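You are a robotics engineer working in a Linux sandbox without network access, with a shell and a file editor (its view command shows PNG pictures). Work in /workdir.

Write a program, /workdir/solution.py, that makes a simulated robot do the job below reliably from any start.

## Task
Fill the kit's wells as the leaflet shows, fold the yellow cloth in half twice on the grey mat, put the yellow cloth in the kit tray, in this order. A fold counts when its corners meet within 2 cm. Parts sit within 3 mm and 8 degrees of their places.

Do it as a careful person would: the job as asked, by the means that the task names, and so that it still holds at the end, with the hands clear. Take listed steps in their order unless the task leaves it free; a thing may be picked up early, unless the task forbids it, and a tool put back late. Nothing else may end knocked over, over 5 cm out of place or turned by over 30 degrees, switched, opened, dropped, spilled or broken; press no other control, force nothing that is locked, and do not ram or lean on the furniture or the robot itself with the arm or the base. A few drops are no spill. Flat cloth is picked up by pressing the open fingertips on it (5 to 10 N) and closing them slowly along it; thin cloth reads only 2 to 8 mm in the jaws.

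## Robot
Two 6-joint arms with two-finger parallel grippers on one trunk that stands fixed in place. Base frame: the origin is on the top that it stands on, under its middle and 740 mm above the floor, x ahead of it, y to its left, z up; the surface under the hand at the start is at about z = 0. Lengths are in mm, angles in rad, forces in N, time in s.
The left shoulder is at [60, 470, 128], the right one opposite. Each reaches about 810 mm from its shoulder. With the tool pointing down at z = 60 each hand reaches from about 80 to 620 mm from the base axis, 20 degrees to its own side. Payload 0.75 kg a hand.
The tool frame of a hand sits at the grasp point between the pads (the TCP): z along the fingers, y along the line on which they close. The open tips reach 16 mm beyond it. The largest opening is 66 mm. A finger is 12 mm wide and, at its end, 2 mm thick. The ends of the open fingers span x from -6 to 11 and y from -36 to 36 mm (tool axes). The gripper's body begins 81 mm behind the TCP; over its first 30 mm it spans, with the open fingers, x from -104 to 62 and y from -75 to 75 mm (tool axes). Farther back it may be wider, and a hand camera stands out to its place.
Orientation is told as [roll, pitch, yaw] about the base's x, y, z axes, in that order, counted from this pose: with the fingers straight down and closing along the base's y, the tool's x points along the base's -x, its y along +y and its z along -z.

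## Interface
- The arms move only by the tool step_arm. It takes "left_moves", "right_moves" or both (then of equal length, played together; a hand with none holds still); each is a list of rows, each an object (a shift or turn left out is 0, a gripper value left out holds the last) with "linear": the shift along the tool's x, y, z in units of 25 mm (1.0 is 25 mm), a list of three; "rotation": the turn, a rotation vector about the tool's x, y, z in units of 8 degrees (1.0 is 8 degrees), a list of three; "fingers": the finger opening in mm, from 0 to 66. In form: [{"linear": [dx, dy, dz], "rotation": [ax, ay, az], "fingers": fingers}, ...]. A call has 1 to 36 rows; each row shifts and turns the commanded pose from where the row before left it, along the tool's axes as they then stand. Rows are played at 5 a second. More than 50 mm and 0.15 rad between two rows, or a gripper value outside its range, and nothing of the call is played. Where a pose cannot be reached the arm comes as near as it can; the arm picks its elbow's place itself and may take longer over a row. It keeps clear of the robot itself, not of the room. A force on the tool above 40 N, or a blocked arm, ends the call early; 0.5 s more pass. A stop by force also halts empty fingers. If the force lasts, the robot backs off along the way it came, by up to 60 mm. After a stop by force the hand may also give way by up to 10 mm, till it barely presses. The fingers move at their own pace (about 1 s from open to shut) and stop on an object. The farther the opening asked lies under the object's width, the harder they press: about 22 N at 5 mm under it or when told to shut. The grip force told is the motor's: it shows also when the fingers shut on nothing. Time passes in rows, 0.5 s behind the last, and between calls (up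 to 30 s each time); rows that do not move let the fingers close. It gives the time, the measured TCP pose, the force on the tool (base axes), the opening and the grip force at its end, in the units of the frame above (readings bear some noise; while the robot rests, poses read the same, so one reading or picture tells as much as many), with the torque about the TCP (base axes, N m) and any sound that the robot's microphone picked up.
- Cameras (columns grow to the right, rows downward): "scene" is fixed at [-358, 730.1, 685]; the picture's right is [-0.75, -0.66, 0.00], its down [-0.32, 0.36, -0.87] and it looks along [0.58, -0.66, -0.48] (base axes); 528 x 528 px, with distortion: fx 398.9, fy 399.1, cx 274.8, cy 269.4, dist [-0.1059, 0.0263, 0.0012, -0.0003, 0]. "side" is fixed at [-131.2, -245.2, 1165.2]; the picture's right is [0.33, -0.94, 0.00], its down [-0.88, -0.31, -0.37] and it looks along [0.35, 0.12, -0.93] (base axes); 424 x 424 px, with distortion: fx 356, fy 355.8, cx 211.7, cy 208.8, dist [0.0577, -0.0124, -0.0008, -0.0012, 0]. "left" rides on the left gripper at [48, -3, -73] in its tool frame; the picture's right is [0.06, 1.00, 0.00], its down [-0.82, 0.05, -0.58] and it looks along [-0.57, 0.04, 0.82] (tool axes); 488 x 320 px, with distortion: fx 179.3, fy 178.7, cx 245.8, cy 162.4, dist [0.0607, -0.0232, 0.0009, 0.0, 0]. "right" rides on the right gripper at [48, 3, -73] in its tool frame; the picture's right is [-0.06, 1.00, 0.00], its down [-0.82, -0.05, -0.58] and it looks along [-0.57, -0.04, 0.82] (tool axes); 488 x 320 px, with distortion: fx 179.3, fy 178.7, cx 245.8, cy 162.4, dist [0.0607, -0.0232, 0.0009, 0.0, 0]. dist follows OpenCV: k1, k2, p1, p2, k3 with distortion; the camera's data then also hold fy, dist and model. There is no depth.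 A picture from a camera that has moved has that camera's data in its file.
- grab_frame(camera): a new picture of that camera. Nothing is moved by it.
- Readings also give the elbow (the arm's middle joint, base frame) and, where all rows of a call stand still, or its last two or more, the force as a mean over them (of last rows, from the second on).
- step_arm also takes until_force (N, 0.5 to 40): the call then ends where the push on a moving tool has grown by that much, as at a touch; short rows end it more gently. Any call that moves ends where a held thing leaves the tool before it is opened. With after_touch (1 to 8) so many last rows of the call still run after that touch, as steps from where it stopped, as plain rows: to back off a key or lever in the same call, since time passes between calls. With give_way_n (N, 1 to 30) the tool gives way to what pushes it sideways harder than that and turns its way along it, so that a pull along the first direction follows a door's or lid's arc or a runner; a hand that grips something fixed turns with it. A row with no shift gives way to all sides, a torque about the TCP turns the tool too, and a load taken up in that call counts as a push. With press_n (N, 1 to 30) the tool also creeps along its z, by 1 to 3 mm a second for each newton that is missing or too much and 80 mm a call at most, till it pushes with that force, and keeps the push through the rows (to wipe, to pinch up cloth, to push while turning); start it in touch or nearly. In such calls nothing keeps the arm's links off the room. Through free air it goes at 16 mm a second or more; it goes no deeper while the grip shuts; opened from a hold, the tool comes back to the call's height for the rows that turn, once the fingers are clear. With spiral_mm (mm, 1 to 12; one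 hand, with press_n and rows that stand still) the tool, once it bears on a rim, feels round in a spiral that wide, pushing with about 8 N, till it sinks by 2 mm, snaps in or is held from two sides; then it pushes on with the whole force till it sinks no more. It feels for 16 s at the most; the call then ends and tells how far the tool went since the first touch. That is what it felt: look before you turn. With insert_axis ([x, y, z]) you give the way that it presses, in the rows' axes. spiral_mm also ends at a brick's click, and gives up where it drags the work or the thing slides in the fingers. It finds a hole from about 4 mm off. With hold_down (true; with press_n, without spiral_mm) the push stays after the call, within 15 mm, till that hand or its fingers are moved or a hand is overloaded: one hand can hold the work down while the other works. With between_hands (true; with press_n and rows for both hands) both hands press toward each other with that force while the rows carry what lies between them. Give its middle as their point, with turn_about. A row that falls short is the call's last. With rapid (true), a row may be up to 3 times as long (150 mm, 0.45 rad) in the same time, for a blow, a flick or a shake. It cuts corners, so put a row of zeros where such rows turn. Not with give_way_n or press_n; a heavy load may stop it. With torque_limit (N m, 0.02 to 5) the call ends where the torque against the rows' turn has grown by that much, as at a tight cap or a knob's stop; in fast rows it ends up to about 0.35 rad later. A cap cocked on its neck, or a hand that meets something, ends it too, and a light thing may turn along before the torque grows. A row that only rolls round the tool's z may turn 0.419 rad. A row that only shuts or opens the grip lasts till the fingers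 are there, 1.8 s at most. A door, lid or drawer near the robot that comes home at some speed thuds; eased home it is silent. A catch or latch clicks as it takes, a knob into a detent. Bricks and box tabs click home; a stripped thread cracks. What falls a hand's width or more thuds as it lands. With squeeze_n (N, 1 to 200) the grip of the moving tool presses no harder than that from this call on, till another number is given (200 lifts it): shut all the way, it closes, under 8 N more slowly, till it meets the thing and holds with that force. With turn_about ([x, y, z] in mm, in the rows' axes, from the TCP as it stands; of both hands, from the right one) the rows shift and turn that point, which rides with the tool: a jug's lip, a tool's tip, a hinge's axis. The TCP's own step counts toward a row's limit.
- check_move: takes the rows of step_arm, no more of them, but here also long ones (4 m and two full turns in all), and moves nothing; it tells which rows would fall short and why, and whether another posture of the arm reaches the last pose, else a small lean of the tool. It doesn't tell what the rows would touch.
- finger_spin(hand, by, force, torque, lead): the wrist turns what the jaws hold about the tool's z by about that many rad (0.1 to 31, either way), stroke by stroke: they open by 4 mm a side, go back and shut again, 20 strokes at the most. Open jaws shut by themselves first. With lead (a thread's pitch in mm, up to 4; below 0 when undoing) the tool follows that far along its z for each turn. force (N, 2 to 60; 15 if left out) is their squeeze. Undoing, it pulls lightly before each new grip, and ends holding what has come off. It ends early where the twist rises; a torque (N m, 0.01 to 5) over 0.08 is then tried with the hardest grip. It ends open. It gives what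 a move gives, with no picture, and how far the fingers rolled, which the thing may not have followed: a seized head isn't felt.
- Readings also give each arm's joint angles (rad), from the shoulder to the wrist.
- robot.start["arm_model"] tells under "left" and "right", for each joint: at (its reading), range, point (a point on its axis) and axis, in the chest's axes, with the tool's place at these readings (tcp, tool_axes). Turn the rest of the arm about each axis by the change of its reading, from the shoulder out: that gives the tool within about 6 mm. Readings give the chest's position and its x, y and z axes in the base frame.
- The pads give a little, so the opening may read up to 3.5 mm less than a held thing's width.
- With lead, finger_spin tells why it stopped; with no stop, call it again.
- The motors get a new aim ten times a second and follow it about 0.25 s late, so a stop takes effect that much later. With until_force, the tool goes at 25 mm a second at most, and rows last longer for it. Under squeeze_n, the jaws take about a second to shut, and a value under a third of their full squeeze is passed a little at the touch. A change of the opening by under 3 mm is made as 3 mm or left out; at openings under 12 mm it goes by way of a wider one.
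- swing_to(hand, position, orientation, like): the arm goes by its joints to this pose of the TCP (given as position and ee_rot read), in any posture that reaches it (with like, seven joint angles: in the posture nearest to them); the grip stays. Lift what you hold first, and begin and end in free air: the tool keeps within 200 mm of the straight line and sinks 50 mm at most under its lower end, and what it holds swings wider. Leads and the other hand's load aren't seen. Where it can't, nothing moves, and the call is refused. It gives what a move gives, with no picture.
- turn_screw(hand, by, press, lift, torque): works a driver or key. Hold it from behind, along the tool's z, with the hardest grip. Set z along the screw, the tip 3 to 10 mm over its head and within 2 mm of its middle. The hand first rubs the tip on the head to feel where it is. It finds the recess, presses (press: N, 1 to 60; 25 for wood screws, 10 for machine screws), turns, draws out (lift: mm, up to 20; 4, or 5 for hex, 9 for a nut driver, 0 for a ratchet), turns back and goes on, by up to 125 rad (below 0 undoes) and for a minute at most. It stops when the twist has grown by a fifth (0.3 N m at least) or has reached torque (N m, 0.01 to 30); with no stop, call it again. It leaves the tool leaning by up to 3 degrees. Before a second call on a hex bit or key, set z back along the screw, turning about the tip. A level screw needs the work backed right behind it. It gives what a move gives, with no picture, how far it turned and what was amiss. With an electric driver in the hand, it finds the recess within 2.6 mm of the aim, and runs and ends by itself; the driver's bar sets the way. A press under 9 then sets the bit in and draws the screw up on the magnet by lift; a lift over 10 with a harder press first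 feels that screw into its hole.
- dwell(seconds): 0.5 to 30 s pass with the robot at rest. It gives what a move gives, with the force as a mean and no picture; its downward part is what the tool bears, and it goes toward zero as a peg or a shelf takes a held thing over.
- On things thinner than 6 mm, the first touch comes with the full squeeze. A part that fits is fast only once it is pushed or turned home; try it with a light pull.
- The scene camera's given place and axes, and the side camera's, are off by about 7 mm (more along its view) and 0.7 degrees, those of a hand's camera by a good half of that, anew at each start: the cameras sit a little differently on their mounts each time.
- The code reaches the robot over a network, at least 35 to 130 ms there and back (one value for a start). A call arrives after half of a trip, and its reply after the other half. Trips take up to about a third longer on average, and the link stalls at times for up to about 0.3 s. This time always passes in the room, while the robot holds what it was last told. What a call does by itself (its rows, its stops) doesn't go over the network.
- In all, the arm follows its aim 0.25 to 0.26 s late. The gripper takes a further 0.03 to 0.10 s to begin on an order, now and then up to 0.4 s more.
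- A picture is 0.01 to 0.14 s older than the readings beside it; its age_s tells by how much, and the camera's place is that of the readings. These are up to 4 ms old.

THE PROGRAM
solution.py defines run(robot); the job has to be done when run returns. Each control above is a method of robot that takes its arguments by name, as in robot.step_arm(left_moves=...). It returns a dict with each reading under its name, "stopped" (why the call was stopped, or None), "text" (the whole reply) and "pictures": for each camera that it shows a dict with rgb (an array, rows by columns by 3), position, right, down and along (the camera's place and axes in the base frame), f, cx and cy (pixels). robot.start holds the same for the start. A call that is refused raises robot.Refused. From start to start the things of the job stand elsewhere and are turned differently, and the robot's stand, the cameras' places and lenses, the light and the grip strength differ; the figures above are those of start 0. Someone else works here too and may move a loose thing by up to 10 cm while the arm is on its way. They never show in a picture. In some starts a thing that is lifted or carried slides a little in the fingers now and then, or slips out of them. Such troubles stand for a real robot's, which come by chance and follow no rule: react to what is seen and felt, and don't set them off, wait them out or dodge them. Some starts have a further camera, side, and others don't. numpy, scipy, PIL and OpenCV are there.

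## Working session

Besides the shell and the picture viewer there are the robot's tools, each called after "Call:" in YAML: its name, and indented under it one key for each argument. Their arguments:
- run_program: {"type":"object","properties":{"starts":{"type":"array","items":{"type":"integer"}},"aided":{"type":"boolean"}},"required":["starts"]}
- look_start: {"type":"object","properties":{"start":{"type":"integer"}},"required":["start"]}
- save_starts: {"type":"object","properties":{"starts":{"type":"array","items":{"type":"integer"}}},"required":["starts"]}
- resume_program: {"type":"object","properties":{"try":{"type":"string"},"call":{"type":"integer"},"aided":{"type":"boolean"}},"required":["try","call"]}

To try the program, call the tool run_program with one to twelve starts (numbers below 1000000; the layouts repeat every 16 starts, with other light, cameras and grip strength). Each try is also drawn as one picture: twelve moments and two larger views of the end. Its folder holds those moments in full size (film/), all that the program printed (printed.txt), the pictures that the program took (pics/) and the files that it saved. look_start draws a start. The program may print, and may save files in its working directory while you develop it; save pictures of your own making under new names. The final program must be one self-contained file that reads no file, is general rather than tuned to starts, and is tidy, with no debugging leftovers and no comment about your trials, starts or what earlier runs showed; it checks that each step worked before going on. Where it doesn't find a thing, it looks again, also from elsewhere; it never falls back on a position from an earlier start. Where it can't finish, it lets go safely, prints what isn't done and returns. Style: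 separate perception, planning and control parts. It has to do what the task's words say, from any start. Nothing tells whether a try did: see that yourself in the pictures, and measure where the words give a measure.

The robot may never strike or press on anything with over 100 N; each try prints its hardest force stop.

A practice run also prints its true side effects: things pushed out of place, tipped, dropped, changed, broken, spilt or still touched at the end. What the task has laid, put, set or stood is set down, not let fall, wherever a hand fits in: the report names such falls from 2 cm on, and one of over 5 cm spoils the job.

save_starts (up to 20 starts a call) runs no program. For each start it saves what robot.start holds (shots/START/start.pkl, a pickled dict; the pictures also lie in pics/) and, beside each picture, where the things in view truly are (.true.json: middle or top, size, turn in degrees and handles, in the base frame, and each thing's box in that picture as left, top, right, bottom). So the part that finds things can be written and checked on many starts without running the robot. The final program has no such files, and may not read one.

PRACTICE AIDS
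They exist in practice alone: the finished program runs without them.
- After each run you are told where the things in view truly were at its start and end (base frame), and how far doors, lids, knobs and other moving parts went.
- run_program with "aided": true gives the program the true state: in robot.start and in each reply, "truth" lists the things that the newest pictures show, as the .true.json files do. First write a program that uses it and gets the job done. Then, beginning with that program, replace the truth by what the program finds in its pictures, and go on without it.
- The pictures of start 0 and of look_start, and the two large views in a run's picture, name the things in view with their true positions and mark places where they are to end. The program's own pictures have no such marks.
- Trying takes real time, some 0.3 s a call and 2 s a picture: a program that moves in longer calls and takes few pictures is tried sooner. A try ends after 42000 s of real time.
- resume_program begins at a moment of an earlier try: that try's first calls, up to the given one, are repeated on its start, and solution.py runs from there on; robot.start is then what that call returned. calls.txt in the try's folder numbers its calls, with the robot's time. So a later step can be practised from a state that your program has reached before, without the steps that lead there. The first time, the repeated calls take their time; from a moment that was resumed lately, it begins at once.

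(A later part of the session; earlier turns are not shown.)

```bash
cd /workdir; cat src/60_control.py src/65_grips.py
```

```text
# ======================================================================================
# Control: moving the hands
# ======================================================================================

ROW_SHIFT, ROW_TURN, MOST_ROWS = 25.0, 8 * DEG, 36
OTHER = {"left": "right", "right": "left"}
OUT_OF_REACH = "out of reach"
PARKS = {"left": tool_pose([300, 400, 230], -60 * DEG), "right": tool_pose([260, -330, 230], 45 * DEG)}


class Hand:
    """One arm as it is driven: where it is, and what it has been told.

    The joints stop short of their aim by their friction and hang below it by the arm's weight, so
    the pose that is commanded leads the wanted one by both.
    """

    PLAY = np.array([4.5, 8, 8, 0.5, 1, 5]) * 1e-3
    GIVE = np.array([0, 2.2, 3.2, 13, 13, 0]) * 1e-6

    def __init__(self, name, start):
        self.name = name
        self.arm = Arm(start["arm_model"][name], np.array(start["chest position"]))
        self.take(start)
        self.arm.mount = self.read.inverse() * View(start["pictures"][name]).read_pose
        self.command = self.read
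        self.lead, self.bias = np.zeros(6), np.zeros(6)
        self.aim, self.push = self.joints, 0.0

    def take(self, reply):
        roll, pitch, yaw = reply[self.name + "_ee_rot"]
        self.read = tool_pose(reply[self.name + "_position"], yaw, pitch, roll)
        self.joints = self.arm.read_joints(self.read)
        self.gap, self.squeezes = reply[self.name + "_finger_gap"], reply[self.name + "_gripper_force"] > 1.5
        self.holds = self.squeezes and self.gap > 0.7
        self.force = np.array(reply[self.name + "_wrist_force"])

    @property
    def pose(self):
        """Where the tool truly is."""
        return self.arm.true_pose(self.joints)

    @property
    def goal(self):
        """Where the tool was last meant to be."""
        return self.arm.true_pose(self.aim)

    @property
    def surfaces(self):
        return self.arm.surfaces(self.joints, hand_points(self.gap))

    def sag(self, q):
        return np.array([0, 0.002 + 0.018 * self.arm.levers(q)[0], 0.010, 0, 0, 0])

    def give(self, q):
        """How far the joints give way to the force with which the fingertips are to push on the table."""
        if not self.push:
            return 0
        heights = np.array([self.arm.read_pose(q + step)(TIP)[2] for step in 1e-3 * np.eye(6)]) - self.arm.read_pose(q)(TIP)[2]
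        return self.GIVE * self.push * heights * 1e3

    def row_to(self, q):
        """The row that brings the joints from their last aim to q, or as far toward it as a row can."""
        self.lead = np.clip(self.lead + 5 * (q - self.aim), -self.PLAY, self.PLAY)
        self.aim = q
        step = self.command.inverse() * self.arm.read_pose(self.arm.within_reach(q + self.lead + self.bias - self.sag(q) - self.give(q)))
        shift, turn = step.p, rotation_vector(step.R)
        share = 1 / max(norm(shift) / 49.5, norm(turn) / 0.148, 1)
        self.command = self.command * Pose(share * shift, rotation(share * turn))
        return {"linear": (share * shift / ROW_SHIFT).tolist(), "rotation": (share * turn / ROW_TURN).tolist()}

    def restart(self, command):
        """Goes on from where the joints are, the robot's commanded pose being this one."""
        self.command, self.aim = command, self.joints
        self.lead, self.bias = np.zeros(6), np.zeros(6)

    def go_on(self):
        """Goes on after the robot has made the pose in which it rests its commanded one."""
        self.command, self.aim, self.bias = self.read, self.joints, self.sag(self.joints)

    def accept(self):
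        """Takes the place where the joints have come to rest as their aim, without moving them."""
        self.bias = self.arm.read_joints(self.command) - self.joints - self.lead + self.sag(self.joints)
        self.aim = self.joints


class Driver:
    """Plays paths of true tool poses on the robot and takes pictures."""

    def __init__(self, robot):
        self.robot = robot
        self.hands = {name: Hand(name, robot.start) for name in ("left", "right")}
        self.arms = {name: hand.arm for name, hand in self.hands.items()}

    def take(self, reply):
        for hand in self.hands.values():
            hand.take(reply)
        return reply

    def look(self, camera):
        view = View(self.robot.grab_frame(camera=camera)["pictures"][camera])
        if camera in self.hands:
            hand = self.hands[camera]
            view.hand, view.gap = camera, hand.gap
            view.joints = hand.arm.read_joints(view.read_pose * hand.arm.mount.inverse())
            view.pose = hand.arm.true_pose(view.joints) * hand.arm.true_mount()
            view.hide_fingers(hand.arm.true_mount())
            view.hide_small(self.hands[OTHER[camera]].surfaces[0], 16)
        return view

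    def synchronise(self, name):
        """Makes the commanded pose known again, by a swing to where the hand is."""
        hand = self.hands[name]
        hand.restart(hand.arm.read_pose(hand.arm.within_reach(hand.joints - hand.sag(hand.joints))))
        angles = Rotation.from_matrix(hand.command.R @ POINTING_DOWN).as_euler("xyz")
        with contextlib.suppress(self.robot.Refused):
            self.take(self.robot.swing_to(hand=name, position=hand.command.p.tolist(), orientation=angles.tolist()))

    def play(self, paths, gaps=None, **options):
        """Plays lists of joint angles, one for each row, and gives why that was stopped, if it was.

        gaps gives a hand's opening, or a list of openings for the rows.
        """
        count = max(len(path) for path in paths.values())
        for first in range(0, count, MOST_ROWS):
            moves, commanded = {}, {}
            for name, path in paths.items():
                hand, rows = self.hands[name], []
                commanded[name] = [hand.command]
                for index in range(first, min(first + MOST_ROWS, count)):
                    rows.append(hand.row_to(path[min(index, len(path) - 1)]))
                    commanded[name].append(hand.command)
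                    if gaps and name in gaps:
                        openings = np.atleast_1d(gaps[name])
                        rows[-1]["fingers"] = float(np.clip(openings[min(index, len(openings) - 1)], 0, FULL_GAP))
                moves[name + "_moves"] = rows
            reply = self.take(self.robot.step_arm(**moves, **options))
            stopped = reply["stopped"]
            if stopped:
                for name in paths:
                    hand = self.hands[name]
                    if "on the row's line" in stopped:
                        hand.restart(nearest_on_path(commanded[name], hand.read.p))
                    else:
                        hand.go_on()
                return stopped
            short = [name for name in paths if any(key.startswith(name + " hand out of reach") for key in reply)]
            for name in short:
                LOG("SHORT", [v for k, v in reply.items() if "out of reach" in k])
                self.synchronise(name)
            if short:
                return OUT_OF_REACH
        return None

    def move(self, routes, speed=200.0, gaps=None, rest=0, **options):
        """Moves hands together along straight lines through poses, and waits rest rows."""
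        routes = {name: [self.hands[name].goal] + (route if isinstance(route, list) else [route]) for name, route in routes.items()}
        paths = joint_paths(self.arms, routes, speed)
        return self.play({name: path + path[-1:] * rest for name, path in paths.items()}, gaps, **options)

    def swing(self, scene, name, pose, gap):
        """Takes a hand that stands free to a pose, keeping clear of all things and of the other arm."""
        hand = self.hands[name]
        for _ in range(3):
            rows = free_swing(hand.arm, scene, hand.aim, hand.arm.joints(pose), hand_points(max(gap, hand.gap)), self.hands[OTHER[name]].surfaces)
            if self.play({name: rows}, {name: gap}) in (None, OUT_OF_REACH):
                return
            self.move({name: hand.goal.shifted(25 * Z)}, speed=60)
        raise Hindered("a hand met something")

    def settle(self, goals, point=TIP, tolerance=0.6, tries=3, upright=0.3):
        """Corrects hands that stand free near their goals till a point of the tool is within tolerance; its height counts by upright."""
        for _ in range(tries):
            off = {}
            for name, goal in goals.items():
                self.hands[name].accept()
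                miss = self.hands[name].pose(point) - goal(point)
                if norm(miss * [1, 1, upright]) > tolerance:
                    off[name] = goal if upright else goal.shifted(np.clip(miss[2], -3, 3) * Z)
            if not off:
                return
            self.move(off, speed=20)

    def grip(self, gaps, **options):
        """Opens or shuts fingers where the hands stand."""
        self.take(self.robot.step_arm(**{name + "_moves": [{"fingers": float(gap)}] for name, gap in gaps.items()}, **options))

    def shut_slowly(self, names):
        """Shuts hands in small steps where they stand."""
        first = max(self.hands[name].gap for name in names)
        rows = [{"fingers": float(gap)} for gap in np.r_[np.linspace(first, 13, 2 + int(first / 7))[1:], 0, 0]]
        if self.take(self.robot.step_arm(**{name + "_moves": rows for name in names}))["stopped"]:
            for name in names:
                self.hands[name].go_on()
            self.slide_fingers(dict.fromkeys(names, 0), 0)
        self.await_shut(names)

    def await_shut(self, names):
        """Waits till fingers that were told to shut have come to press."""
        for _ in range(3):
            if not all(self.hands[name].squeezes for name in names):
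                LOG("awaits", [self.hands[name].gap for name in names])
                self.take(self.robot.dwell(seconds=0.5))

    def slide_fingers(self, sides, gap, **options):
        """Opens or shuts hands slowly, moving each so that its finger on one side (1 or -1, along y) stays put, or rises to keep the other up."""
        hands = {name: self.hands[name] for name in sides}
        starts = {name: (hand.goal, hand.gap) for name, hand in hands.items()}

        def pose_at(name, opening):
            start, first = starts[name]
            shift = sides[name] * (first - opening) / 2 * start.R[:, 1]
            return start.shifted(shift + max(-2 * shift[2], 0) * (opening > first) * Z)

        for _ in range(4):
            ends = {name: np.maximum([hand.gap, gap], 13) for name, hand in hands.items()}
            count = 2 + int(max(np.ptp(pair) for pair in ends.values()) / 5.5)
            openings = {name: np.r_[np.linspace(*ends[name], count)[int(hand.gap > 13):], gap, gap] for name, hand in hands.items()}
            paths = {name: [hand.arm.joints(pose_at(name, opening)) for opening in openings[name]] for name, hand in hands.items()}
            if not self.play(paths, openings, **options):
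                return

    def press(self, names, force, thickness=3):
        """Pushes fingertips down with a force that have just been set on the table, or on cloth of up to some thickness."""
        for name in names:
            hand = self.hands[name]
            hand.aim, hand.push = hand.arm.joints(hand.goal.shifted(np.clip(hand.pose(TIP)[2] - 1, 0, thickness) * Z)), force
        self.play({name: [self.hands[name].aim] * 2 for name in names})

    def relax(self):
        for hand in self.hands.values():
            hand.push = 0.0

    def retire(self):
        """Sets down what the hands hold, opens them and takes them clear of all things."""
        self.relax()
        for name, hand in self.hands.items():
            self.synchronise(name)
            if hand.holds:
                self.move({name: hand.goal.shifted(-hand.goal(TIP)[2] * Z)}, speed=22, until_force=6)
                self.grip({name: min(hand.gap + 15, FULL_GAP)})
            self.move({name: hand.goal.shifted(max(150 - hand.goal.p[2], 0) * Z)}, speed=80)


class Worker:
    """Moves one hand about among the things on the table."""

    def __init__(self, driver, scene, name):
        self.driver, self.scene, self.name = driver, scene, name
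        self.hand = driver.hands[name]
        self.load = np.zeros((0, 3))

    def move(self, route, gap=None, **options):
        return self.driver.move({self.name: route}, gaps=None if gap is None else {self.name: gap}, **options)

    def travel(self, goal, gap=None, without=()):
        """Brings the hand over all things to the goal, or as near above it as there is room."""
        body = np.r_[hand_points(gap or self.hand.gap), hand_points(self.hand.gap), self.load]
        route = route_over(self.hand.arm, self.scene, self.hand.goal, goal, body, 14, without)
        if route[0].p[2] > self.hand.goal.p[2] + 3:
            self.move(route[0], speed=120)
        return self.move(route[1:], gap)

    def look_round(self, spots, gap=None, without=()):
        """Views of these spots of the table, each from two sides and from above all parts."""
        views = []
        for spot in spots:
            for pose in lookouts(self.hand.arm, spot):
                self.travel(pose, gap, without)
                views.append(self.driver.look(self.name))
        return views


class Grips:
    """The hands as they drag, pinch, carry and release the cloth."""

    def __init__(self, driver, scene):
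        self.driver, self.scene, self.hands = driver, scene, driver.hands

    def park(self, name):
        """Takes a hand out of the other's way; that one gives way first if it has to."""
        try:
            if norm(self.hands[name].goal.p - PARKS[name].p) > 30:
                self.driver.swing(self.scene, name, PARKS[name], FULL_GAP)
        except Hindered:
            for each in (OTHER[name], name):
                self.driver.swing(self.scene, each, PARKS[each], FULL_GAP)

    def approach(self, sweeps):
        """Brings the hands above their first stops."""
        if "right" not in sweeps:
            self.park("right")
        elif norm((self.hands["left"].goal.p - sweeps["right"].poses[0].p)[:2]) < 300:
            self.park("left")
        for name in sorted(sweeps, reverse=True):
            self.driver.swing(self.scene, name, sweeps[name].poses[0].shifted(HOVER * Z), sweeps[name].gap)

    def hover(self, sweeps, height):
        goals = {name: sweep.poses[0].shifted(height * Z) for name, sweep in sweeps.items()}
        if any(norm(self.hands[name].goal.p - goal.p) > 1 for name, goal in goals.items()) and self.driver.move(goals, speed=120):
            raise Hindered("a hand met something")

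    def set_down(self, sweeps, tolerance, force):
        """Presses the fingertips on the cloth with a force; with none, they just stand at their height."""
        above = {name: sweep.poses[0].shifted(12 * Z) for name, sweep in sweeps.items()}
        self.hover(sweeps, 32)
        for name in sweeps:
            self.hands[name].accept()
        if self.driver.move(above, speed=50):
            raise Hindered("a hand met something")
        self.driver.settle(above, tolerance=tolerance, tries=4, upright=0 if force else 1)
        self.driver.move({name: sweep.poses[0] for name, sweep in sweeps.items()}, speed=25)
        LOG("touch", *[f"{name[0]} {(sweep.poses[0].inverse()(self.hands[name].pose(TIP)) - TIP) * [1, -sweep.side, -1]}" for name, sweep in sweeps.items()])
        if force:
            self.driver.press(sweeps, force)
        else:
            self.driver.settle({name: sweep.poses[0] for name, sweep in sweeps.items()}, tolerance=1.6, upright=1.6)
            LOG("stands", *[f"{name[0]} {self.hands[name].pose(TIP) - sweep.poses[0](TIP)}" for name, sweep in sweeps.items()])

    def drag(self, move):
        """Draws the cloth along under the fingertips."""
        self.set_down(move.sweeps, 3.0, move.force)
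        self.driver.move({name: sweep.poses[1] for name, sweep in move.sweeps.items()}, speed=60)
        self.driver.relax()
        self.lift(move.sweeps)

    def lay(self, move):
        """Grasps the cloth, takes it through the stops and lets go."""
        if move.kind == "second fold":
            self.pinch_in_turn(move.sweeps, move.force)
        elif move.kind == "stow":
            self.clasp(move.sweeps, move.force)
        elif move.force:
            self.pinch(move.sweeps, move.force)
        else:
            self.skim(move.sweeps, np.inf if move.kind == "peel" else 3.55)
        SNAP(move.kind + " pinch")
        self.carry(move.sweeps, slice(1, move.summit + 1))
        SNAP(move.kind + " hang")
        self.carry(move.sweeps, slice(move.summit + 1, None))
        self.driver.settle({name: sweep.poses[-1] for name, sweep in move.sweeps.items()}, tolerance=1.5, tries=2, upright=1)
        SNAP(move.kind + " land")
        self.let_go(move.sweeps, PACKET_DRAW if move.kind == "second fold" else DRAW_OFF)
        SNAP(move.kind + " left")

    def pinch(self, sweeps, force):
        """Presses the open fingertips on the cloth and shuts them along it."""
        self.set_down(sweeps, 1.0, force)
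        self.driver.shut_slowly(sweeps)
        self.check_hold(sweeps)

    def skim(self, sweeps, thickest):
        """Shuts the fingers a little lower each time till they have a good hold, which so is on the top layer alone."""
        self.set_down(sweeps, 1.0, 0)
        names = list(sweeps)
        while names:
            self.driver.shut_slowly(names)
            LOG("skim", *[f"{name[0]} z {self.hands[name].pose(hand_points(8))[:, 2].min():.1f} gap {self.hands[name].gap}" for name in names])
            names = [name for name in names if self.hands[name].gap < 1.75 and self.hands[name].goal(TIP)[2] > -2.5]
            if names:
                self.driver.grip({name: sweeps[name].gap for name in names})
                self.driver.move({name: self.hands[name].goal.shifted(-Z) for name in names}, speed=20)
        self.check_hold(sweeps)
        if max(self.hands[name].gap for name in sweeps) > thickest:
            raise Hindered("a hand has caught more than the top layer")

    def pinch_in_turn(self, sweeps, force):
        """Pinches the closed edge and draws it on, so that the table's drag arches both layers up to the open edge, and shuts on them there."""
        right, left = sweeps["right"], sweeps["left"]
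        self.hover(sweeps, 45)
        self.pinch({"right": right}, force)
        raised = right.poses[0].shifted(ARCH_HEIGHTS["right"] * Z)
        self.driver.move({"right": [raised, right.poses[1]], "left": [self.hands["left"].goal, left.poses[1].shifted(40 * Z)]}, 40, {"left": ARCH_GAP})
        SNAP("tent")
        self.driver.move({"left": left.poses[1]}, speed=50)
        self.driver.settle({"left": left.poses[1]}, tolerance=1.5, tries=2, upright=1)
        SNAP("tent down")
        self.driver.shut_slowly(["left"])
        self.check_hold(sweeps)

    def clasp(self, sweeps, force):
        """Slides the outer finger along the table under a fold that lies before the inner one, and shuts on it."""
        self.set_down(sweeps, 1.2, 0)
        self.driver.press(sweeps, force, thickness=0)
        SNAP("clasp down")
        self.driver.slide_fingers({name: sweep.side for name, sweep in sweeps.items()}, 0)
        self.driver.await_shut(sweeps)
        self.check_hold(sweeps)

    def check_hold(self, names):
        self.driver.relax()
        LOG("pinched", *[f"{name[0]} {round(self.hands[name].force[2])}N gap {self.hands[name].gap}" for name in names])
        if min(self.hands[name].gap for name in names) < 0.7:
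            raise Hindered("a hand has missed the cloth")

    def carry(self, sweeps, stops):
        """Takes the hands through some of their stops together, to the end even if the cloth slips from one."""
        routes = {name: sweep.poses[stops] for name, sweep in sweeps.items()}
        for _ in range(4):
            if not self.driver.move(routes, speed=105):
                return
            passed = min(np.argmin([norm(pose.p - self.hands[name].pose.p) for pose in route]) for name, route in routes.items())
            routes = {name: route[passed:] for name, route in routes.items()}

    def let_go(self, sweeps, draw):
        """Opens the hands a little and draws them on by some way, so that the pinched ridge leans or falls over as a fold."""
        self.driver.grip({name: self.hands[name].gap + RELEASE_GAP for name in sweeps})
        self.driver.move({name: self.hands[name].goal.shifted(3 * Z - draw * sweep.side * unit(sweep.poses[-1].R[:, 1] * [1, 1, 0]))
                          for name, sweep in sweeps.items()}, speed=60)
        self.lift(sweeps)

    def give_up(self, sweeps):
        """Smooths out what the hands have pinched, and leaves them clear of it."""
        self.driver.relax()
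        holding = [name for name in sweeps if self.hands[name].holds]
        if holding:
            self.driver.slide_fingers(dict.fromkeys(holding, 0), max(sweep.gap for sweep in sweeps.values()) + 4)
        self.lift(sweeps)

    def lift(self, names):
        self.driver.move({name: self.hands[name].goal.shifted(70 * Z) for name in names}, speed=80)
```

```bash
cd /workdir; cat src/45_find_cloth.py; sed -n 185,215p src/55_cloth_plans.py
```

```text
# ======================================================================================
# Perception: the cloth
# ======================================================================================

# The forms that the cloth takes in turn, and for each the least and the greatest lengths of its sides, its greatest skew in
# degrees and the greatest stray of its outline.
SHEET, STRIP, PACKET = range(3)
FORMS = {SHEET: (286, 312, 4, 10.5), STRIP: ([138, 138, 280, 280], [156, 156, 312, 312], 5, 14), PACKET: (134, 164, 4.5, 5)}


@dataclass(eq=False)
class Corner:
    """A corner of the cloth's outline: its tip, the way into it, how much it looks like one of the cloth's own, and its place on the outline."""
    tip: np.ndarray
    inward: np.ndarray
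    merit: float
    place: int


class Outline:
    """The outline of the cloth within a square round a spot, each place as the views from most nearly above show it."""

    def __init__(self, views, scene, spot, half, cell, height=1.5):
        self.origin, count = at_height(spot, height) - [half, half, 0], int(2 * half / cell)
        axis = (np.arange(count) + 0.5) * cell - 0.5
        points = self.origin + np.stack(np.meshgrid(axis, axis, [0]), -1)[:, :, 0]
        values, weights = [], []
        for view in views:
            pixels, sight = view.project(points).astype(np.float32), points - view.pose.p
            values.append(cv2.remap(view.yellowness, pixels, None, cv2.INTER_LINEAR))
            weights.append(view.lookup(view.hidden, pixels)[1] * (300 * sight[..., 2] / norm(sight) ** 2) ** 16)
        best = np.max(weights, 0)
        value = np.average(values, 0, np.array(weights) + 1e-30)
        value[(best == 0) | (abs(scene.leaflet.inverse()(points)) < LEAFLET_HALF + 9 * Z).all(-1)] = 0
        size = (int(count * cell),) * 2
        self.unseen = cv2.copyMakeBorder(cv2.resize(np.uint8(best == 0), size)[1:-1, 1:-1], 1, 1, 1, 1, cv2.BORDER_CONSTANT, value=1)
        sheen = (value > 0.18) & (abs(scene.mat.inverse()(points)) < MAT_HALF + [-8, -8, 99]).all(-1)
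        value = np.maximum(value, 0.6 * cv2.erode(np.uint8(sheen), np.ones((3, 3)), iterations=int(4 / cell)))
        mask = np.uint8(cv2.resize(value.astype(np.float32), size, interpolation=cv2.INTER_CUBIC) > 0.45)
        contours = cv2.findContours(mask, cv2.RETR_EXTERNAL, cv2.CHAIN_APPROX_NONE)[0]
        contour = max(contours, key=cv2.contourArea, default=np.zeros((1, 1, 2), np.int32))
        self.area = cv2.contourArea(contour)
        self.mask = cv2.drawContours(np.zeros_like(mask), [contour], 0, 1, -1)
        self.centre = self.origin * [1, 1, 0] + np.r_[np.argwhere(self.mask).mean(0)[::-1], 0]
        self.points = self.origin * [1, 1, 0] + self.evened(contour[::-1, 0])
        self.sure = self.at(cv2.dilate(self.unseen, np.ones((7, 7))), self.points) == 0

    @staticmethod
    def evened(contour):
        """Points 1 mm apart on a closed line of cells."""
        line = gaussian_filter1d(contour.astype(float), 1, axis=0, mode="wrap")
        line = np.r_[line, line[:1]]
        run = np.r_[0, np.cumsum(norm(np.diff(line, axis=0)))]
        steps = np.arange(0, max(run[-1], 1))
        return np.c_[np.interp(steps, run, line[:, 0]), np.interp(steps, run, line[:, 1]), 0 * steps]

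    def at(self, image, points):
        cells = np.clip(np.rint(points - self.origin).astype(int), 0, len(image) - 1)
        return image[cells[..., 1], cells[..., 0]]

    def along(self, place, steps):
        return self.points[(place + np.asarray(steps)) % len(self.points)]

    def corners(self):
        """The outline's outward corners, anticlockwise: the sharp ones, and those whose tip is tucked in."""
        places, found = np.arange(len(self.points)), []
        for step, corner_at in ((12, self.sharp_corner), (40, self.blunt_corner)):
            ahead, behind = (unit(self.along(places, sign * step) - self.points) for sign in (1, -1))
            opening = np.arctan2(np.cross(ahead, behind)[:, 2], (ahead * behind).sum(1)) % (2 * np.pi)
            sharpest = (opening == minimum_filter1d(opening, 7 + 2 * step, mode="wrap")) & (opening < 150 * DEG)
            found += map(corner_at, np.flatnonzero(sharpest & minimum_filter1d(self.sure, 31, mode="wrap")))
        kept = []
        for corner in sorted(found, key=lambda corner: -corner.merit):
            if all(norm(self.points[corner.place] - self.points[other.place]) > 28 for other in kept):
                kept.append(corner)
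        return sorted(kept, key=lambda corner: corner.place)

    def outer_corners(self):
        """Four different corners that lie far out along the diagonals, anticlockwise from the near right one; the cloth's own go first."""
        ways = heading((np.arange(4) - 1.5) * np.pi / 2)
        corners = self.corners() + [self.sharp_corner(place) for place in (self.points @ ways.T).argmax(0)]
        tips = np.array([corner.tip for corner in corners])
        merits = tips @ ways.T + [[50 * corner.merit] for corner in corners]
        fours = itertools.product(*np.argsort(-merits, 0)[:5].T)
        return [corners[index] for index in max(fours, key=lambda four: merits[four, range(4)].sum() - 1e3 * (pdist(tips[list(four)]) < 30).sum())]

    def arms_at(self, place, first, last):
        """The outline's two stretches on either side of a place: their middles and ways, the angle between them and how crooked they are."""
        arms = np.array([self.along(place, sign * np.arange(first, last)) for sign in (1, -1)])
        half = (last - first) // 2
        middles, ways = arms.mean(1), unit(arms[:, half:].mean(1) - arms[:, :half].mean(1))
        angle = np.arctan2(np.cross(*ways)[2], ways[0] @ ways[1]) % (2 * np.pi)
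        return middles, ways, angle, abs(np.cross(arms - middles[:, None], ways[:, None])[..., 2]).mean()

    def sharp_corner(self, place):
        middles, ways, angle, crooked = self.arms_at(place, 4, 27)
        blunt = abs(np.cross(self.points[place] - middles, ways)[:, 2]).mean()
        merit = np.exp(-((angle - 88 * DEG) / (30 * DEG)) ** 2 - (crooked / 0.8) ** 2 - (blunt / 3.5) ** 2)
        return Corner(self.points[place], unit(ways.sum(0)), merit, place)

    def blunt_corner(self, place):
        middles, ways, angle, crooked = self.arms_at(place, 30, 90)
        if abs(angle - 88 * DEG) > 45 * DEG:
            return self.sharp_corner(place)
        tip = middles[0] + ways[0] * np.cross(middles[1] - middles[0], ways[1])[2] / np.sin(angle)
        merit = 0.6 * np.exp(-((angle - 85 * DEG) / (30 * DEG)) ** 2 - (crooked / 2) ** 2 - (norm(self.points - tip).min() / 25) ** 2)
        return Corner(tip, unit(ways.sum(0)), merit, place) if merit > 0.1 else self.sharp_corner(place)

    def edge(self, first, second):
        """The outline from one corner on to another."""
        return np.r_[[first.tip], self.along(first.place, np.arange(30, (second.place - first.place) % len(self.points) - 29)), [second.tip]]

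    def foothold(self, tip, inner, gap):
        """The place nearest to a corner at which both fingertips, open by gap along inner, stand on the cloth; None if there is none."""
        axes = np.array([inner, np.cross(Z, inner)])
        steps = grid(np.arange(10, 75, 1.5), np.arange(-54, 55, 1.5))
        feet = np.r_[[(-gap / 2 - 7, 0)], grid([-gap / 2, gap / 2], [-13, 13])] @ axes
        steps = steps[self.at(self.mask, tip + steps[:, None] @ axes + feet).all(1)]
        return tip + steps[(abs(steps) @ [2.5, 1]).argmin()] @ axes if len(steps) else None

    def side_line(self, start, end):
        """The straight line, in homogeneous form, that fits the outline between two of its corners."""
        x, y, _ = placed(*start[:2], bearing(end - start)).inverse()(self.points).T
        near = self.points[(abs(y) < 25) & (x > 15) & (x < norm(end - start) - 15)]
        along_x, along_y, x, y = cv2.fitLine(np.float32(np.r_[near, [start, end]][:, :2]), cv2.DIST_HUBER, 0, 0.01, 0.001).ravel().astype(float)
        return np.cross([x, y, 1], [along_x, along_y, 0])

    def quad(self, way):
        """The points in which the lines of the four sides meet, anticlockwise, the first side running most nearly in this way."""
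        turn = cv2.minAreaRect(self.points[:, :2].astype(np.float32))[2] * DEG
        tips = self.points[(self.points @ heading(turn + (np.arange(4) + 0.5) * np.pi / 2).T).argmax(0)]
        lines = np.array([self.side_line(*ends) for ends in zip(tips, np.roll(tips, -1, 0))])
        meets = np.cross(np.roll(lines, 1, 0), lines)
        tips = np.nan_to_num(meets / (meets[:, 2:] + 1e-9)) * [1, 1, 0]
        return np.roll(tips, -(unit(np.roll(tips, -1, 0) - tips) @ way).argmax(), 0)

    def long_way(self, toward):
        """The way in which the quad's longer sides run, the one of the two that leads more toward another."""
        tips = self.quad(X)
        along = unit(max(tips[[1, 2]].sum(0) - tips[[0, 3]].sum(0), tips[[2, 3]].sum(0) - tips[[0, 1]].sum(0), key=norm))
        return along * np.sign(along @ toward)

    def shape(self):
        """The lengths of the quad's sides from the shortest up, how far its corners are from square, and how far the outline strays from it."""
        tips = self.quad(X)
        sides = np.roll(tips, -1, 0) - tips
        beyond = np.cross(self.points[:, None] - tips, unit(sides))[..., 2]
        return np.sort(norm(sides)), np.arcsin(abs((unit(sides) * np.roll(unit(sides), 1, 0)).sum(1)).max()), abs(beyond.max(1)).max()

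    def has_form(self, form, slack=0.0):
        """Whether the outline is that of the cloth lying in this form, to within some slack."""
        sides, skew, stray = self.shape()
        least, most, most_skew, most_stray = FORMS[form]
        return (sides > np.subtract(least, slack)).all() and (sides < most).all() and skew < (most_skew + slack / 4) * DEG and stray < most_stray + slack

    def lies_in_bay(self, tray):
        x, y, _ = tray.inverse()(self.points).T
        return -TRAY_RIM[0] < x.min() and x.max() < FOAM_FRONT + 8 and abs(y).max() < TRAY_RIM[1]

    def has_moved(self, view):
        """Whether a view shows bare table well inside the outline."""
        inside = np.argwhere(cv2.erode(self.mask, np.ones((21, 21)))[::4, ::4])[:, ::-1] * 4
        values, seen = view.lookup(view.yellowness, view.project(self.origin + np.c_[inside, np.zeros(len(inside))]))
        LOG("bare", seen.sum(), (values[seen] < 0.12).sum())
        return (values[seen] < 0.12).sum() > 25 + 0.03 * seen.sum()

def gate_of(scene):
    """A frame in the gap between the mast and the nearest part in its well, with its x on the way into the tray's bay."""
    part = min(PARTS, key=lambda part: norm(scene.tray(part.well.p)))
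    well = at_height(scene.tray(part.well.p), 0)
    return line_across(ROBOT_FOOTPRINTS[0][2] * unit(well), well - part.radius * unit(well))[0]


def edge_options(outline, creased):
    """Pairs of corners to lift the cloth by, anticlockwise, those first that are likeliest to be the ends of one of its edges.

    Each comes with whether that is sure, which it isn't near the creased places.
    """
    corners, options = outline.corners(), []
    merits = {corner: corner.merit * all(norm((corner.tip - place)[:2]) > 70 for place in creased) for corner in corners}
    for first, second in itertools.permutations(corners, 2):
        edge, way = outline.edge(first, second), unit(second.tip - first.tip)
        if len(edge) <= len(outline.points) / 2 and 225 < norm(second.tip - first.tip) < 345:
            passed = max([c.merit for c in corners if 0 < (c.place - first.place) % len(outline.points) < len(edge) + 30], default=0)
            bow = abs(np.cross(edge - first.tip, way)[:, 2]).max()
            straight, whole = np.exp(-(bow / 30) ** 2), np.exp(-((norm(np.diff(edge, axis=0)).sum() - CLOTH_SIDE) / 30) ** 2)
            sure = min(merits[first], merits[second]) > 0.45 + 0.2 * way[1] and bow < 24 and whole > 0.5
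            options.append((merits[first] + merits[second] + straight + whole - 0.5 * passed + sure * (3 - way[1] / 2), first, second, sure))
    return [option[1:] for option in sorted(options, key=lambda option: -option[0])]


def spread_stops(pinches, place):
    """Stops that lift the cloth till it hangs from both hands, and lay it out along a frame's x, with the held edge tucked in at its origin."""
    way = np.sign(place.R[0, 0])
    ends = np.array([pinches[name].point for name in ("right", "left")])
    across, half, stops = unit(ends[1] - ends[0]), norm(ends[1] - ends[0]) / 2, {}
```

```bash
cd /workdir; cat dev/replay.py | head -80; cat dev/job.py dev/bench.py; cat dev/harness.py
```

```text
"""rebuilds what an unaided try saw from its pics: unaided(run) -> arms, scene, views (with .call, .time, .pic), looks"""
import sys,json,os; sys.path.insert(0,'/workdir/dev')
from orth import *
def unaided(run):
    d=f'/workdir/runs/{run}'; n=int(run.split('start')[1]); start=pickle.load(open(f'/workdir/shots/{n}/start.pkl','rb'))
    calls=[l.split() for l in open(d+'/calls.txt')]; grabs=[(int(c[0]),float(c[1])) for c in calls if c[3]=='grab_frame']
    files=sorted((f for f in glob.glob(d+'/pics/*.png') if not f.split('/')[-1].startswith('000')),key=lambda f:int(f.split('/')[-1].split('_')[0]))
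    assert len(files)==len(grabs),(len(files),len(grabs))
    class Lazy(View):
        def __init__(s,f):
            j=json.load(open(f[:-3]+'json')); j['rgb']=cv2.imread(f)[...,::-1]; View.__init__(s,j); s.rgb8=j['rgb']; del s.rgb
        def __getattr__(s,k):
            if k=='rgb': return s.rgb8.astype(np.float32)
            raise AttributeError(k)
    class R: pass
    R.start=start; dr=Driver(R()); views=[]
    for f,(c,t) in zip(files,grabs):
        v=Lazy(f); v.pic=f.split('/')[-1].split('_')[0]; v.hand=f[:-4].split('_')[-1]; v.gap=65.9; v.call=v.index=c; v.time=t
        if v.hand in dr.arms: views.append(v)
    if os.path.exists(d+'/cal.pkl'): arms,sc=pickle.load(open(d+'/cal.pkl','rb'))
    else:
        arms=dr.arms
        for v in views[:16]: a=arms[v.hand]; v.joints=a.read_joints(v.read_pose*a.mount.inverse())
        sc=calibrate(arms,views[:16]); pickle.dump((arms,sc),open(d+'/cal.pkl','wb'))
    for v in views:
        a=arms[v.hand]; v.joints=a.read_joints(v.read_pose*a.mount.inverse()); v.pose=a.true_pose(v.joints)*a.true_mount(); v.tool=a.true_pose(v.joints); v.hide_fingers(a.true_mount()); v._colours={}
    looks=[]; cur=[]
    for v in views[16:]:
        high=v.pose.p[2]>283 and abs(abs(v.tool.facing)-np.pi/2)<.5
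        if cur and (not high or v.hand!=cur[-1].hand or v.time-cur[-1].time>8):
            if len(cur)>=3: looks.append(cur)
            cur=[]
        if high: cur.append(v)
    if len(cur)>=3: looks.append(cur)
    return arms,sc,views,looks
def thumb(views,mid,half,cell):
    im=top(views,mid,half,cell).astype(float); y=(im[...,0]+im[...,1])/2-im[...,2]>50
    lo,hi=np.percentile(im[y][:,1],[1,99.5]) if y.any() else (0,255); g=np.clip((im[...,1]-lo)/(hi-lo),0,1)*215+40
    return np.where(y[...,None],g[...,None]*[1,1,.6],im*.5).astype(np.uint8).copy()
if __name__=='__main__':
    arms,sc,views,looks=unaided(sys.argv[1]); ims=[];labels=[]; out=[]
    for k,L in enumerate(looks):
        spot=np.mean([v.pose.p for v in L],0); o=Outline(L,sc,at_height(spot,0),400,2); s,sk,st=o.shape()
        print(k,f'[{L[0].call} {L[0].time:.0f}s]',L[0].hand[0],len(L),np.round(o.centre[:2]).astype(int),round(o.area/900),np.round(s).astype(int),round(sk/DEG,1),round(st,1),[f for f in range(3) if o.has_form(f)])
        ims.append(thumb(L,at_height(o.centre,1),200,2.5)); labels.append(f'{k}'); out.append(o)
        for v in L: v._colours={}
    pickle.dump((ims,labels),open('/tmp/thumbs.pkl','wb')); sheet(ims,10,labels=labels)
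"""the whole job under the harness: logs the truth beside what the program sees"""
import os,re
from harness import *
from prog import *
START=int(re.search(r'start(\d+)',os.getcwd()).group(1)) if 'start' in os.getcwd() else 0
def ints(a): return np.round(a).astype(int).tolist()
class TimeUp(BaseException): pass
def apart(r):
    C=r.corners(); return np.sort(norm(C[:,None]-C)[np.triu_indices(4,1)])
def hooks(r,cap=1e9,after=None):
    """after(r,cloth) runs after each look"""
    r.keep.update(looks=[],snaps=[]); survey0=P.survey; make0=P.Cloth.make; r.move=r.made=None
    def survey(d):
        scene,o=survey0(d); tc=r.truth['kit tray']['centre']; r.off=scene.tray*placed(tc[0],tc[1],0).inverse(); r.d=d
        r.keep.update(arms=d.arms,scene=scene,off=r.off); return scene,o
    def make(c,move): r.move=move; make0(c,move); r.made=move
    def which(c):
        dist=norm((r.off(r.corners())-c.tip)[:,:2]); return f'c{dist.argmin()}@{dist.min():.0f} m{c.merit:.2f}'
    def looked(c,n):
        idx=[i for i,x in enumerate(r.calls) if x['name']=='grab_frame'][-n]; C=r.off(r.corners()); t=r.truth['yellow cloth']; s,sk,st=c.outline.shape()
        m=r.made; r.made=None; kind=m.kind if m else 'none'; r.keep['looks'].append((kind,idx,len(r.calls)))
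        seen=('| seen',round(c.outline.area/900),ints(s),round(sk/DEG,1),round(st,1),'ok' if c.outline.has_form(c.form) else 'not')
        if kind in ('first fold','second fold','smooth','stow'):
            end,way=(np.mean([s.poses[i](TIP) for s in m.sweeps.values()],0) for i in (-1,-2)); laid=placed(*end[:2],bearing(end-way))
            r.say('RESULT',kind,'pairs',ints(apart(r)),'C',ints(laid.inverse()(C)),t['top_z'],*seen)
        else: r.say('LOOK',kind,n,ints(C),ints(apart(r)),t['lies_open'],t['top_z'],*seen)
        if after: after(r,c,kind)
        if r.time>cap and (c.form==0 or c.spoilt): raise TimeUp
    def snap(tag):
        m=r.move; sw=m.sweeps
        if not (tag in ('second fold pinch','clasp down','smooth pinch','stow pinch','smooth land') or (tag.endswith('pinch') and not m.force)): return
        n0=len(r.calls); [r.d.look(n) for n in (min(sw),'scene')]; r.keep['snaps'].append((tag,n0,len(r.calls))); C=r.off(r.corners())
        if m.kind=='second fold':
            a,b=(sw[n].poses[1 if tag.endswith(('tent','down','sunk','pinch')) else -1](TIP) for n in ('left','right')); f=line_across(a,b)[0]
        elif m.kind in ('smooth','stow'):
            p=r.d.hands['right'].pose; f=placed(*p(TIP)[:2],bearing(-sw['right'].side*p.R[:,1]))
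        else: f=Pose()
        r.say(tag,ints(f.inverse()(C)),[ints(f.inverse()(r.d.hands[n].pose(TIP))) for n in sorted(sw)],[r.d.hands[n].gap for n in sorted(sw)],r.truth['yellow cloth']['top_z'])
    P.survey,P.Cloth.make,P.WHICH,P.LOOKED,P.SNAP=survey,make,which,looked,snap
def job(cap=1e9,after=None,before=None):
    def body(r):
        hooks(r,cap,after)
        if before: before(r)
        P.print=lambda *a: (r.say('PRINT',*a),print(*a))
        try: P.run(r)
        except TimeUp: r.say('time up')
    return harnessed(body)
"""helpers for second-fold benches"""
from job import *
def near_parts_only():
    put0=P.Kit.put_in
    def put_in(k,part):
        x,y,_=k.scene.parts[part].p
        if y>-175 and x<440: put0(k,part)
    P.Kit.put_in=put_in
def stack(r,tag):
    """the corners from the bottom up as they lay at the landing, in the place's frame"""
    C=PACKET_PLACES[0].inverse()(r.off(r.corners()))[r.order]
    r.say('STACK',tag,round(pdist(C).max(),1),np.round(C[[0,2,3]]-C[1],0).astype(int).tolist(),ints(C[1]),r.truth['yellow cloth']['top_z'])
def note_order(r):
    C=PACKET_PLACES[0].inverse()(r.off(r.corners())); r.order=np.lexsort((-C[:,2],C[:,0]<C[:,0].mean()))[[0,1,3,2]]
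import sys,pickle,time,traceback,shutil
sys.path.insert(0,'/workdir/dev')
import numpy as np
import prog as P
np.set_printoptions(precision=1,suppress=True,linewidth=200)
class Proxy:
    """records every call; keeps the truth; say() writes to log.txt"""
    def __init__(s,robot):
        s._r=robot; s.start=robot.start; s.Refused=robot.Refused; s.calls=[]; s.truth={}; s.t0=time.time(); s.time=0; s.f=open('log.txt','w'); s.keep={}; s.n=0; s.dump=open('log.pkl','wb')
        s._note('start',{},robot.start); shutil.copy('/workdir/dev/prog.py','prog_used.py')
    def _note(s,name,kw,r):
        for t in r.get('truth',[]) or []:
            if 'centre' in t and not(t['name']=='leaflet' and t['centre'][1]>500): s.truth[t['name']]=t
        s.time=r.get('time',s.time); s.last=r
        pickle.dump(dict(name=name,kw=kw,reply=dict(r),truth=dict(s.truth),time=s.time),s.dump); s.calls.append(dict(name=name))
    def __getattr__(s,name):
        if name.startswith('_'): raise AttributeError(name)
        def call(**kw):
            r=getattr(s._r,name)(**kw); s.n+=1; s._note(name,kw,r)
            if r.get('stopped') and 'until_force' not in kw: s.say('STOP',r['stopped'][:150])
            return r
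        return call
    def say(s,*a): print(f'[{s.n} {s.time:.0f}s]',*a,file=s.f,flush=True)
    def corners(s): return np.array(s.truth['yellow cloth']['own_corners'])
    def save(s): pickle.dump(dict(keep=s.keep),s.dump); s.dump.flush(); s.say('real',round(time.time()-s.t0))
def harnessed(body):
    def run(robot):
        r=Proxy(robot); P.LOG=r.say; P.ROBOT=r
        try: body(r)
        except BaseException: r.say(traceback.format_exc()); print(traceback.format_exc().splitlines()[-1][:80])
        finally: r.save()
    return run
```

```bash
cd /workdir; grep -E "HINDERED (swab|air|dust|spray|putty)|again " runs/*/log.txt | cut -c1-190 | head -80
```

```text
runs/011_start4/log.txt:[99 136s] again putty jar [ 332.2 -212.9    0. ]
runs/013_start16/log.txt:[99 147s] again putty jar [ 301.6 -364.9    0. ]
runs/018_start34/log.txt:[55 78s] again air blower [ 407.8 -405.     0. ]
runs/018_start34/log.txt:[63 89s] again air blower [ 406.3 -405.2    0. ]
runs/018_start34/log.txt:[71 99s] again air blower [ 406.3 -405.3    0. ]
runs/018_start34/log.txt:[79 109s] again air blower [ 406.1 -405.3    0. ]
runs/018_start34/log.txt:[87 119s] again air blower [ 406.2 -405.1    0. ]
runs/018_start34/log.txt:[95 129s] again air blower [ 406.3 -405.2    0. ]
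runs/018_start36/log.txt:[108 148s] again putty jar [ 311.5 -209.2    0. ]
runs/018_start39/log.txt:[60 81s] again air blower [333.1 -80.6   0. ]
runs/024_start44/log.txt:[36 56s] again swab tube [384.6  10.2   0. ]
runs/024_start51/log.txt:[110 154s] again putty jar [ 372.  -335.4    0. ]
runs/024_start53/log.txt:[52 73s] again air blower [ 310.6 -442.7    0. ]
runs/025_start60/log.txt:[36 53s] again swab tube [379.4  13.5   0. ]
runs/032_start66/log.txt:[100 147s] again putty jar [ 335.  -288.5    0. ]
runs/032_start66/log.txt:[113 164s] again putty jar [ 294.5 -220.1    0. ]
runs/033_start75/log.txt:[99 137s] again putty jar [ 355.4 -103.2    0. ]
runs/034_start90/log.txt:[95 134s] again putty jar [ 399.5 -142.7    0. ]
runs/034_start93/log.txt:[55 82s] again air blower [ 301.3 -371.3    0. ]
runs/034_start93/log.txt:[63 94s] again air blower [ 275.  -371.4    0. ]
runs/034_start93/log.txt:[71 105s] again air blower [ 283.6 -377.9    0. ]
runs/034_start93/log.txt:[79 115s] again air blower [ 285.8 -378.8    0. ]
runs/034_start93/log.txt:[87 126s] again air blower [ 286.1 -379.     0. ]
runs/034_start93/log.txt:[95 136s] again air blower [ 285.9 -379.     0. ]
runs/034_start94/log.txt:[60 89s] again air blower [ 328.4 -299.4    0. ]
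runs/035_start106/log.txt:[102 144s] again putty jar [ 307.5 -188.7    0. ]
runs/036_start108/log.txt:[51 84s] HINDERED air blower forced 34.0
runs/036_start108/log.txt:[62 103s] again air blower [322.1 -51.1   0. ]
runs/036_start108/log.txt:[185 268s] HINDERED putty jar the part jams 42.9
runs/036_start108/log.txt:[196 284s] again putty jar [ 390.7 -393.     0. ]
runs/036_start109/log.txt:[53 77s] HINDERED air blower the tray isn't where it was 34.3
runs/036_start109/log.txt:[64 99s] again air blower [ 366.9 -374.8    0. ]
runs/036_start111/log.txt:[70 100s] HINDERED dust brush forced 19.8
runs/036_start111/log.txt:[81 117s] again dust brush [ 307.3 -104.6    0. ]
runs/036_start112/log.txt:[65 99s] HINDERED dust brush the tray isn't where it was 19.8
runs/036_start112/log.txt:[76 117s] again dust brush [280.1 -16.2   0. ]
runs/036_start114/log.txt:[91 128s] HINDERED spray bottle forced 31.2
runs/036_start114/log.txt:[102 145s] again spray bottle [ 504.7 -365.6    0. ]
runs/036_start115/log.txt:[91 119s] HINDERED spray bottle the tray isn't where it was 30.7
runs/036_start115/log.txt:[102 135s] again spray bottle [ 311.1 -345.7    0. ]
runs/036_start117/log.txt:[108 140s] HINDERED putty jar forced 43.2
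runs/036_start117/log.txt:[119 160s] again putty jar [ 297.8 -242.2    0. ]
runs/037_start121/log.txt:[53 75s] again air blower [ 355.7 -299.5    0. ]
runs/037_start125/log.txt:[51 66s] HINDERED air blower the part has slipped or met something 0.0
runs/037_start125/log.txt:[57 75s] again air blower [ 352.6 -383.7    0. ]
runs/038_start131/log.txt:[52 71s] HINDERED air blower the part has slipped or met something 0.0
runs/038_start131/log.txt:[58 80s] again air blower [ 309.2 -242.9    0. ]
runs/038_start133/log.txt:[108 147s] again putty jar [ 288.1 -226.2    0. ]
runs/038_start133/log.txt:[118 163s] HINDERED putty jar the part has slipped or met something 0.0
runs/038_start133/log.txt:[124 174s] again putty jar [ 282.8 -223.4    0. ]
runs/039_start140/log.txt:[108 155s] HINDERED putty jar the part has slipped or met something 1.0
runs/039_start140/log.txt:[114 163s] again putty jar [ 380.4 -336.5    0. ]
runs/039_start140/log.txt:[125 177s] again putty jar [ 458.3 -383.5    0. ]
runs/039_start146/log.txt:[102 136s] HINDERED putty jar the part has slipped or met something 0.0
runs/039_start146/log.txt:[108 144s] again putty jar [ 333.4 -260.9    0. ]
runs/039_start149/log.txt:[102 136s] again putty jar [ 281.9 -214.5    0. ]
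runs/040_start154/log.txt:[104 135s] again putty jar [ 371.6 -160.2    0. ]
runs/040_start154/log.txt:[114 149s] HINDERED putty jar the part has slipped or met something 0.0
runs/040_start154/log.txt:[120 157s] again putty jar [ 311.1 -173.3    0. ]
runs/041_start172/log.txt:[38 57s] again swab tube [377.3  15.9   0. ]
runs/041_start173/log.txt:[105 137s] again putty jar [ 362.4 -231.7    0. ]
```

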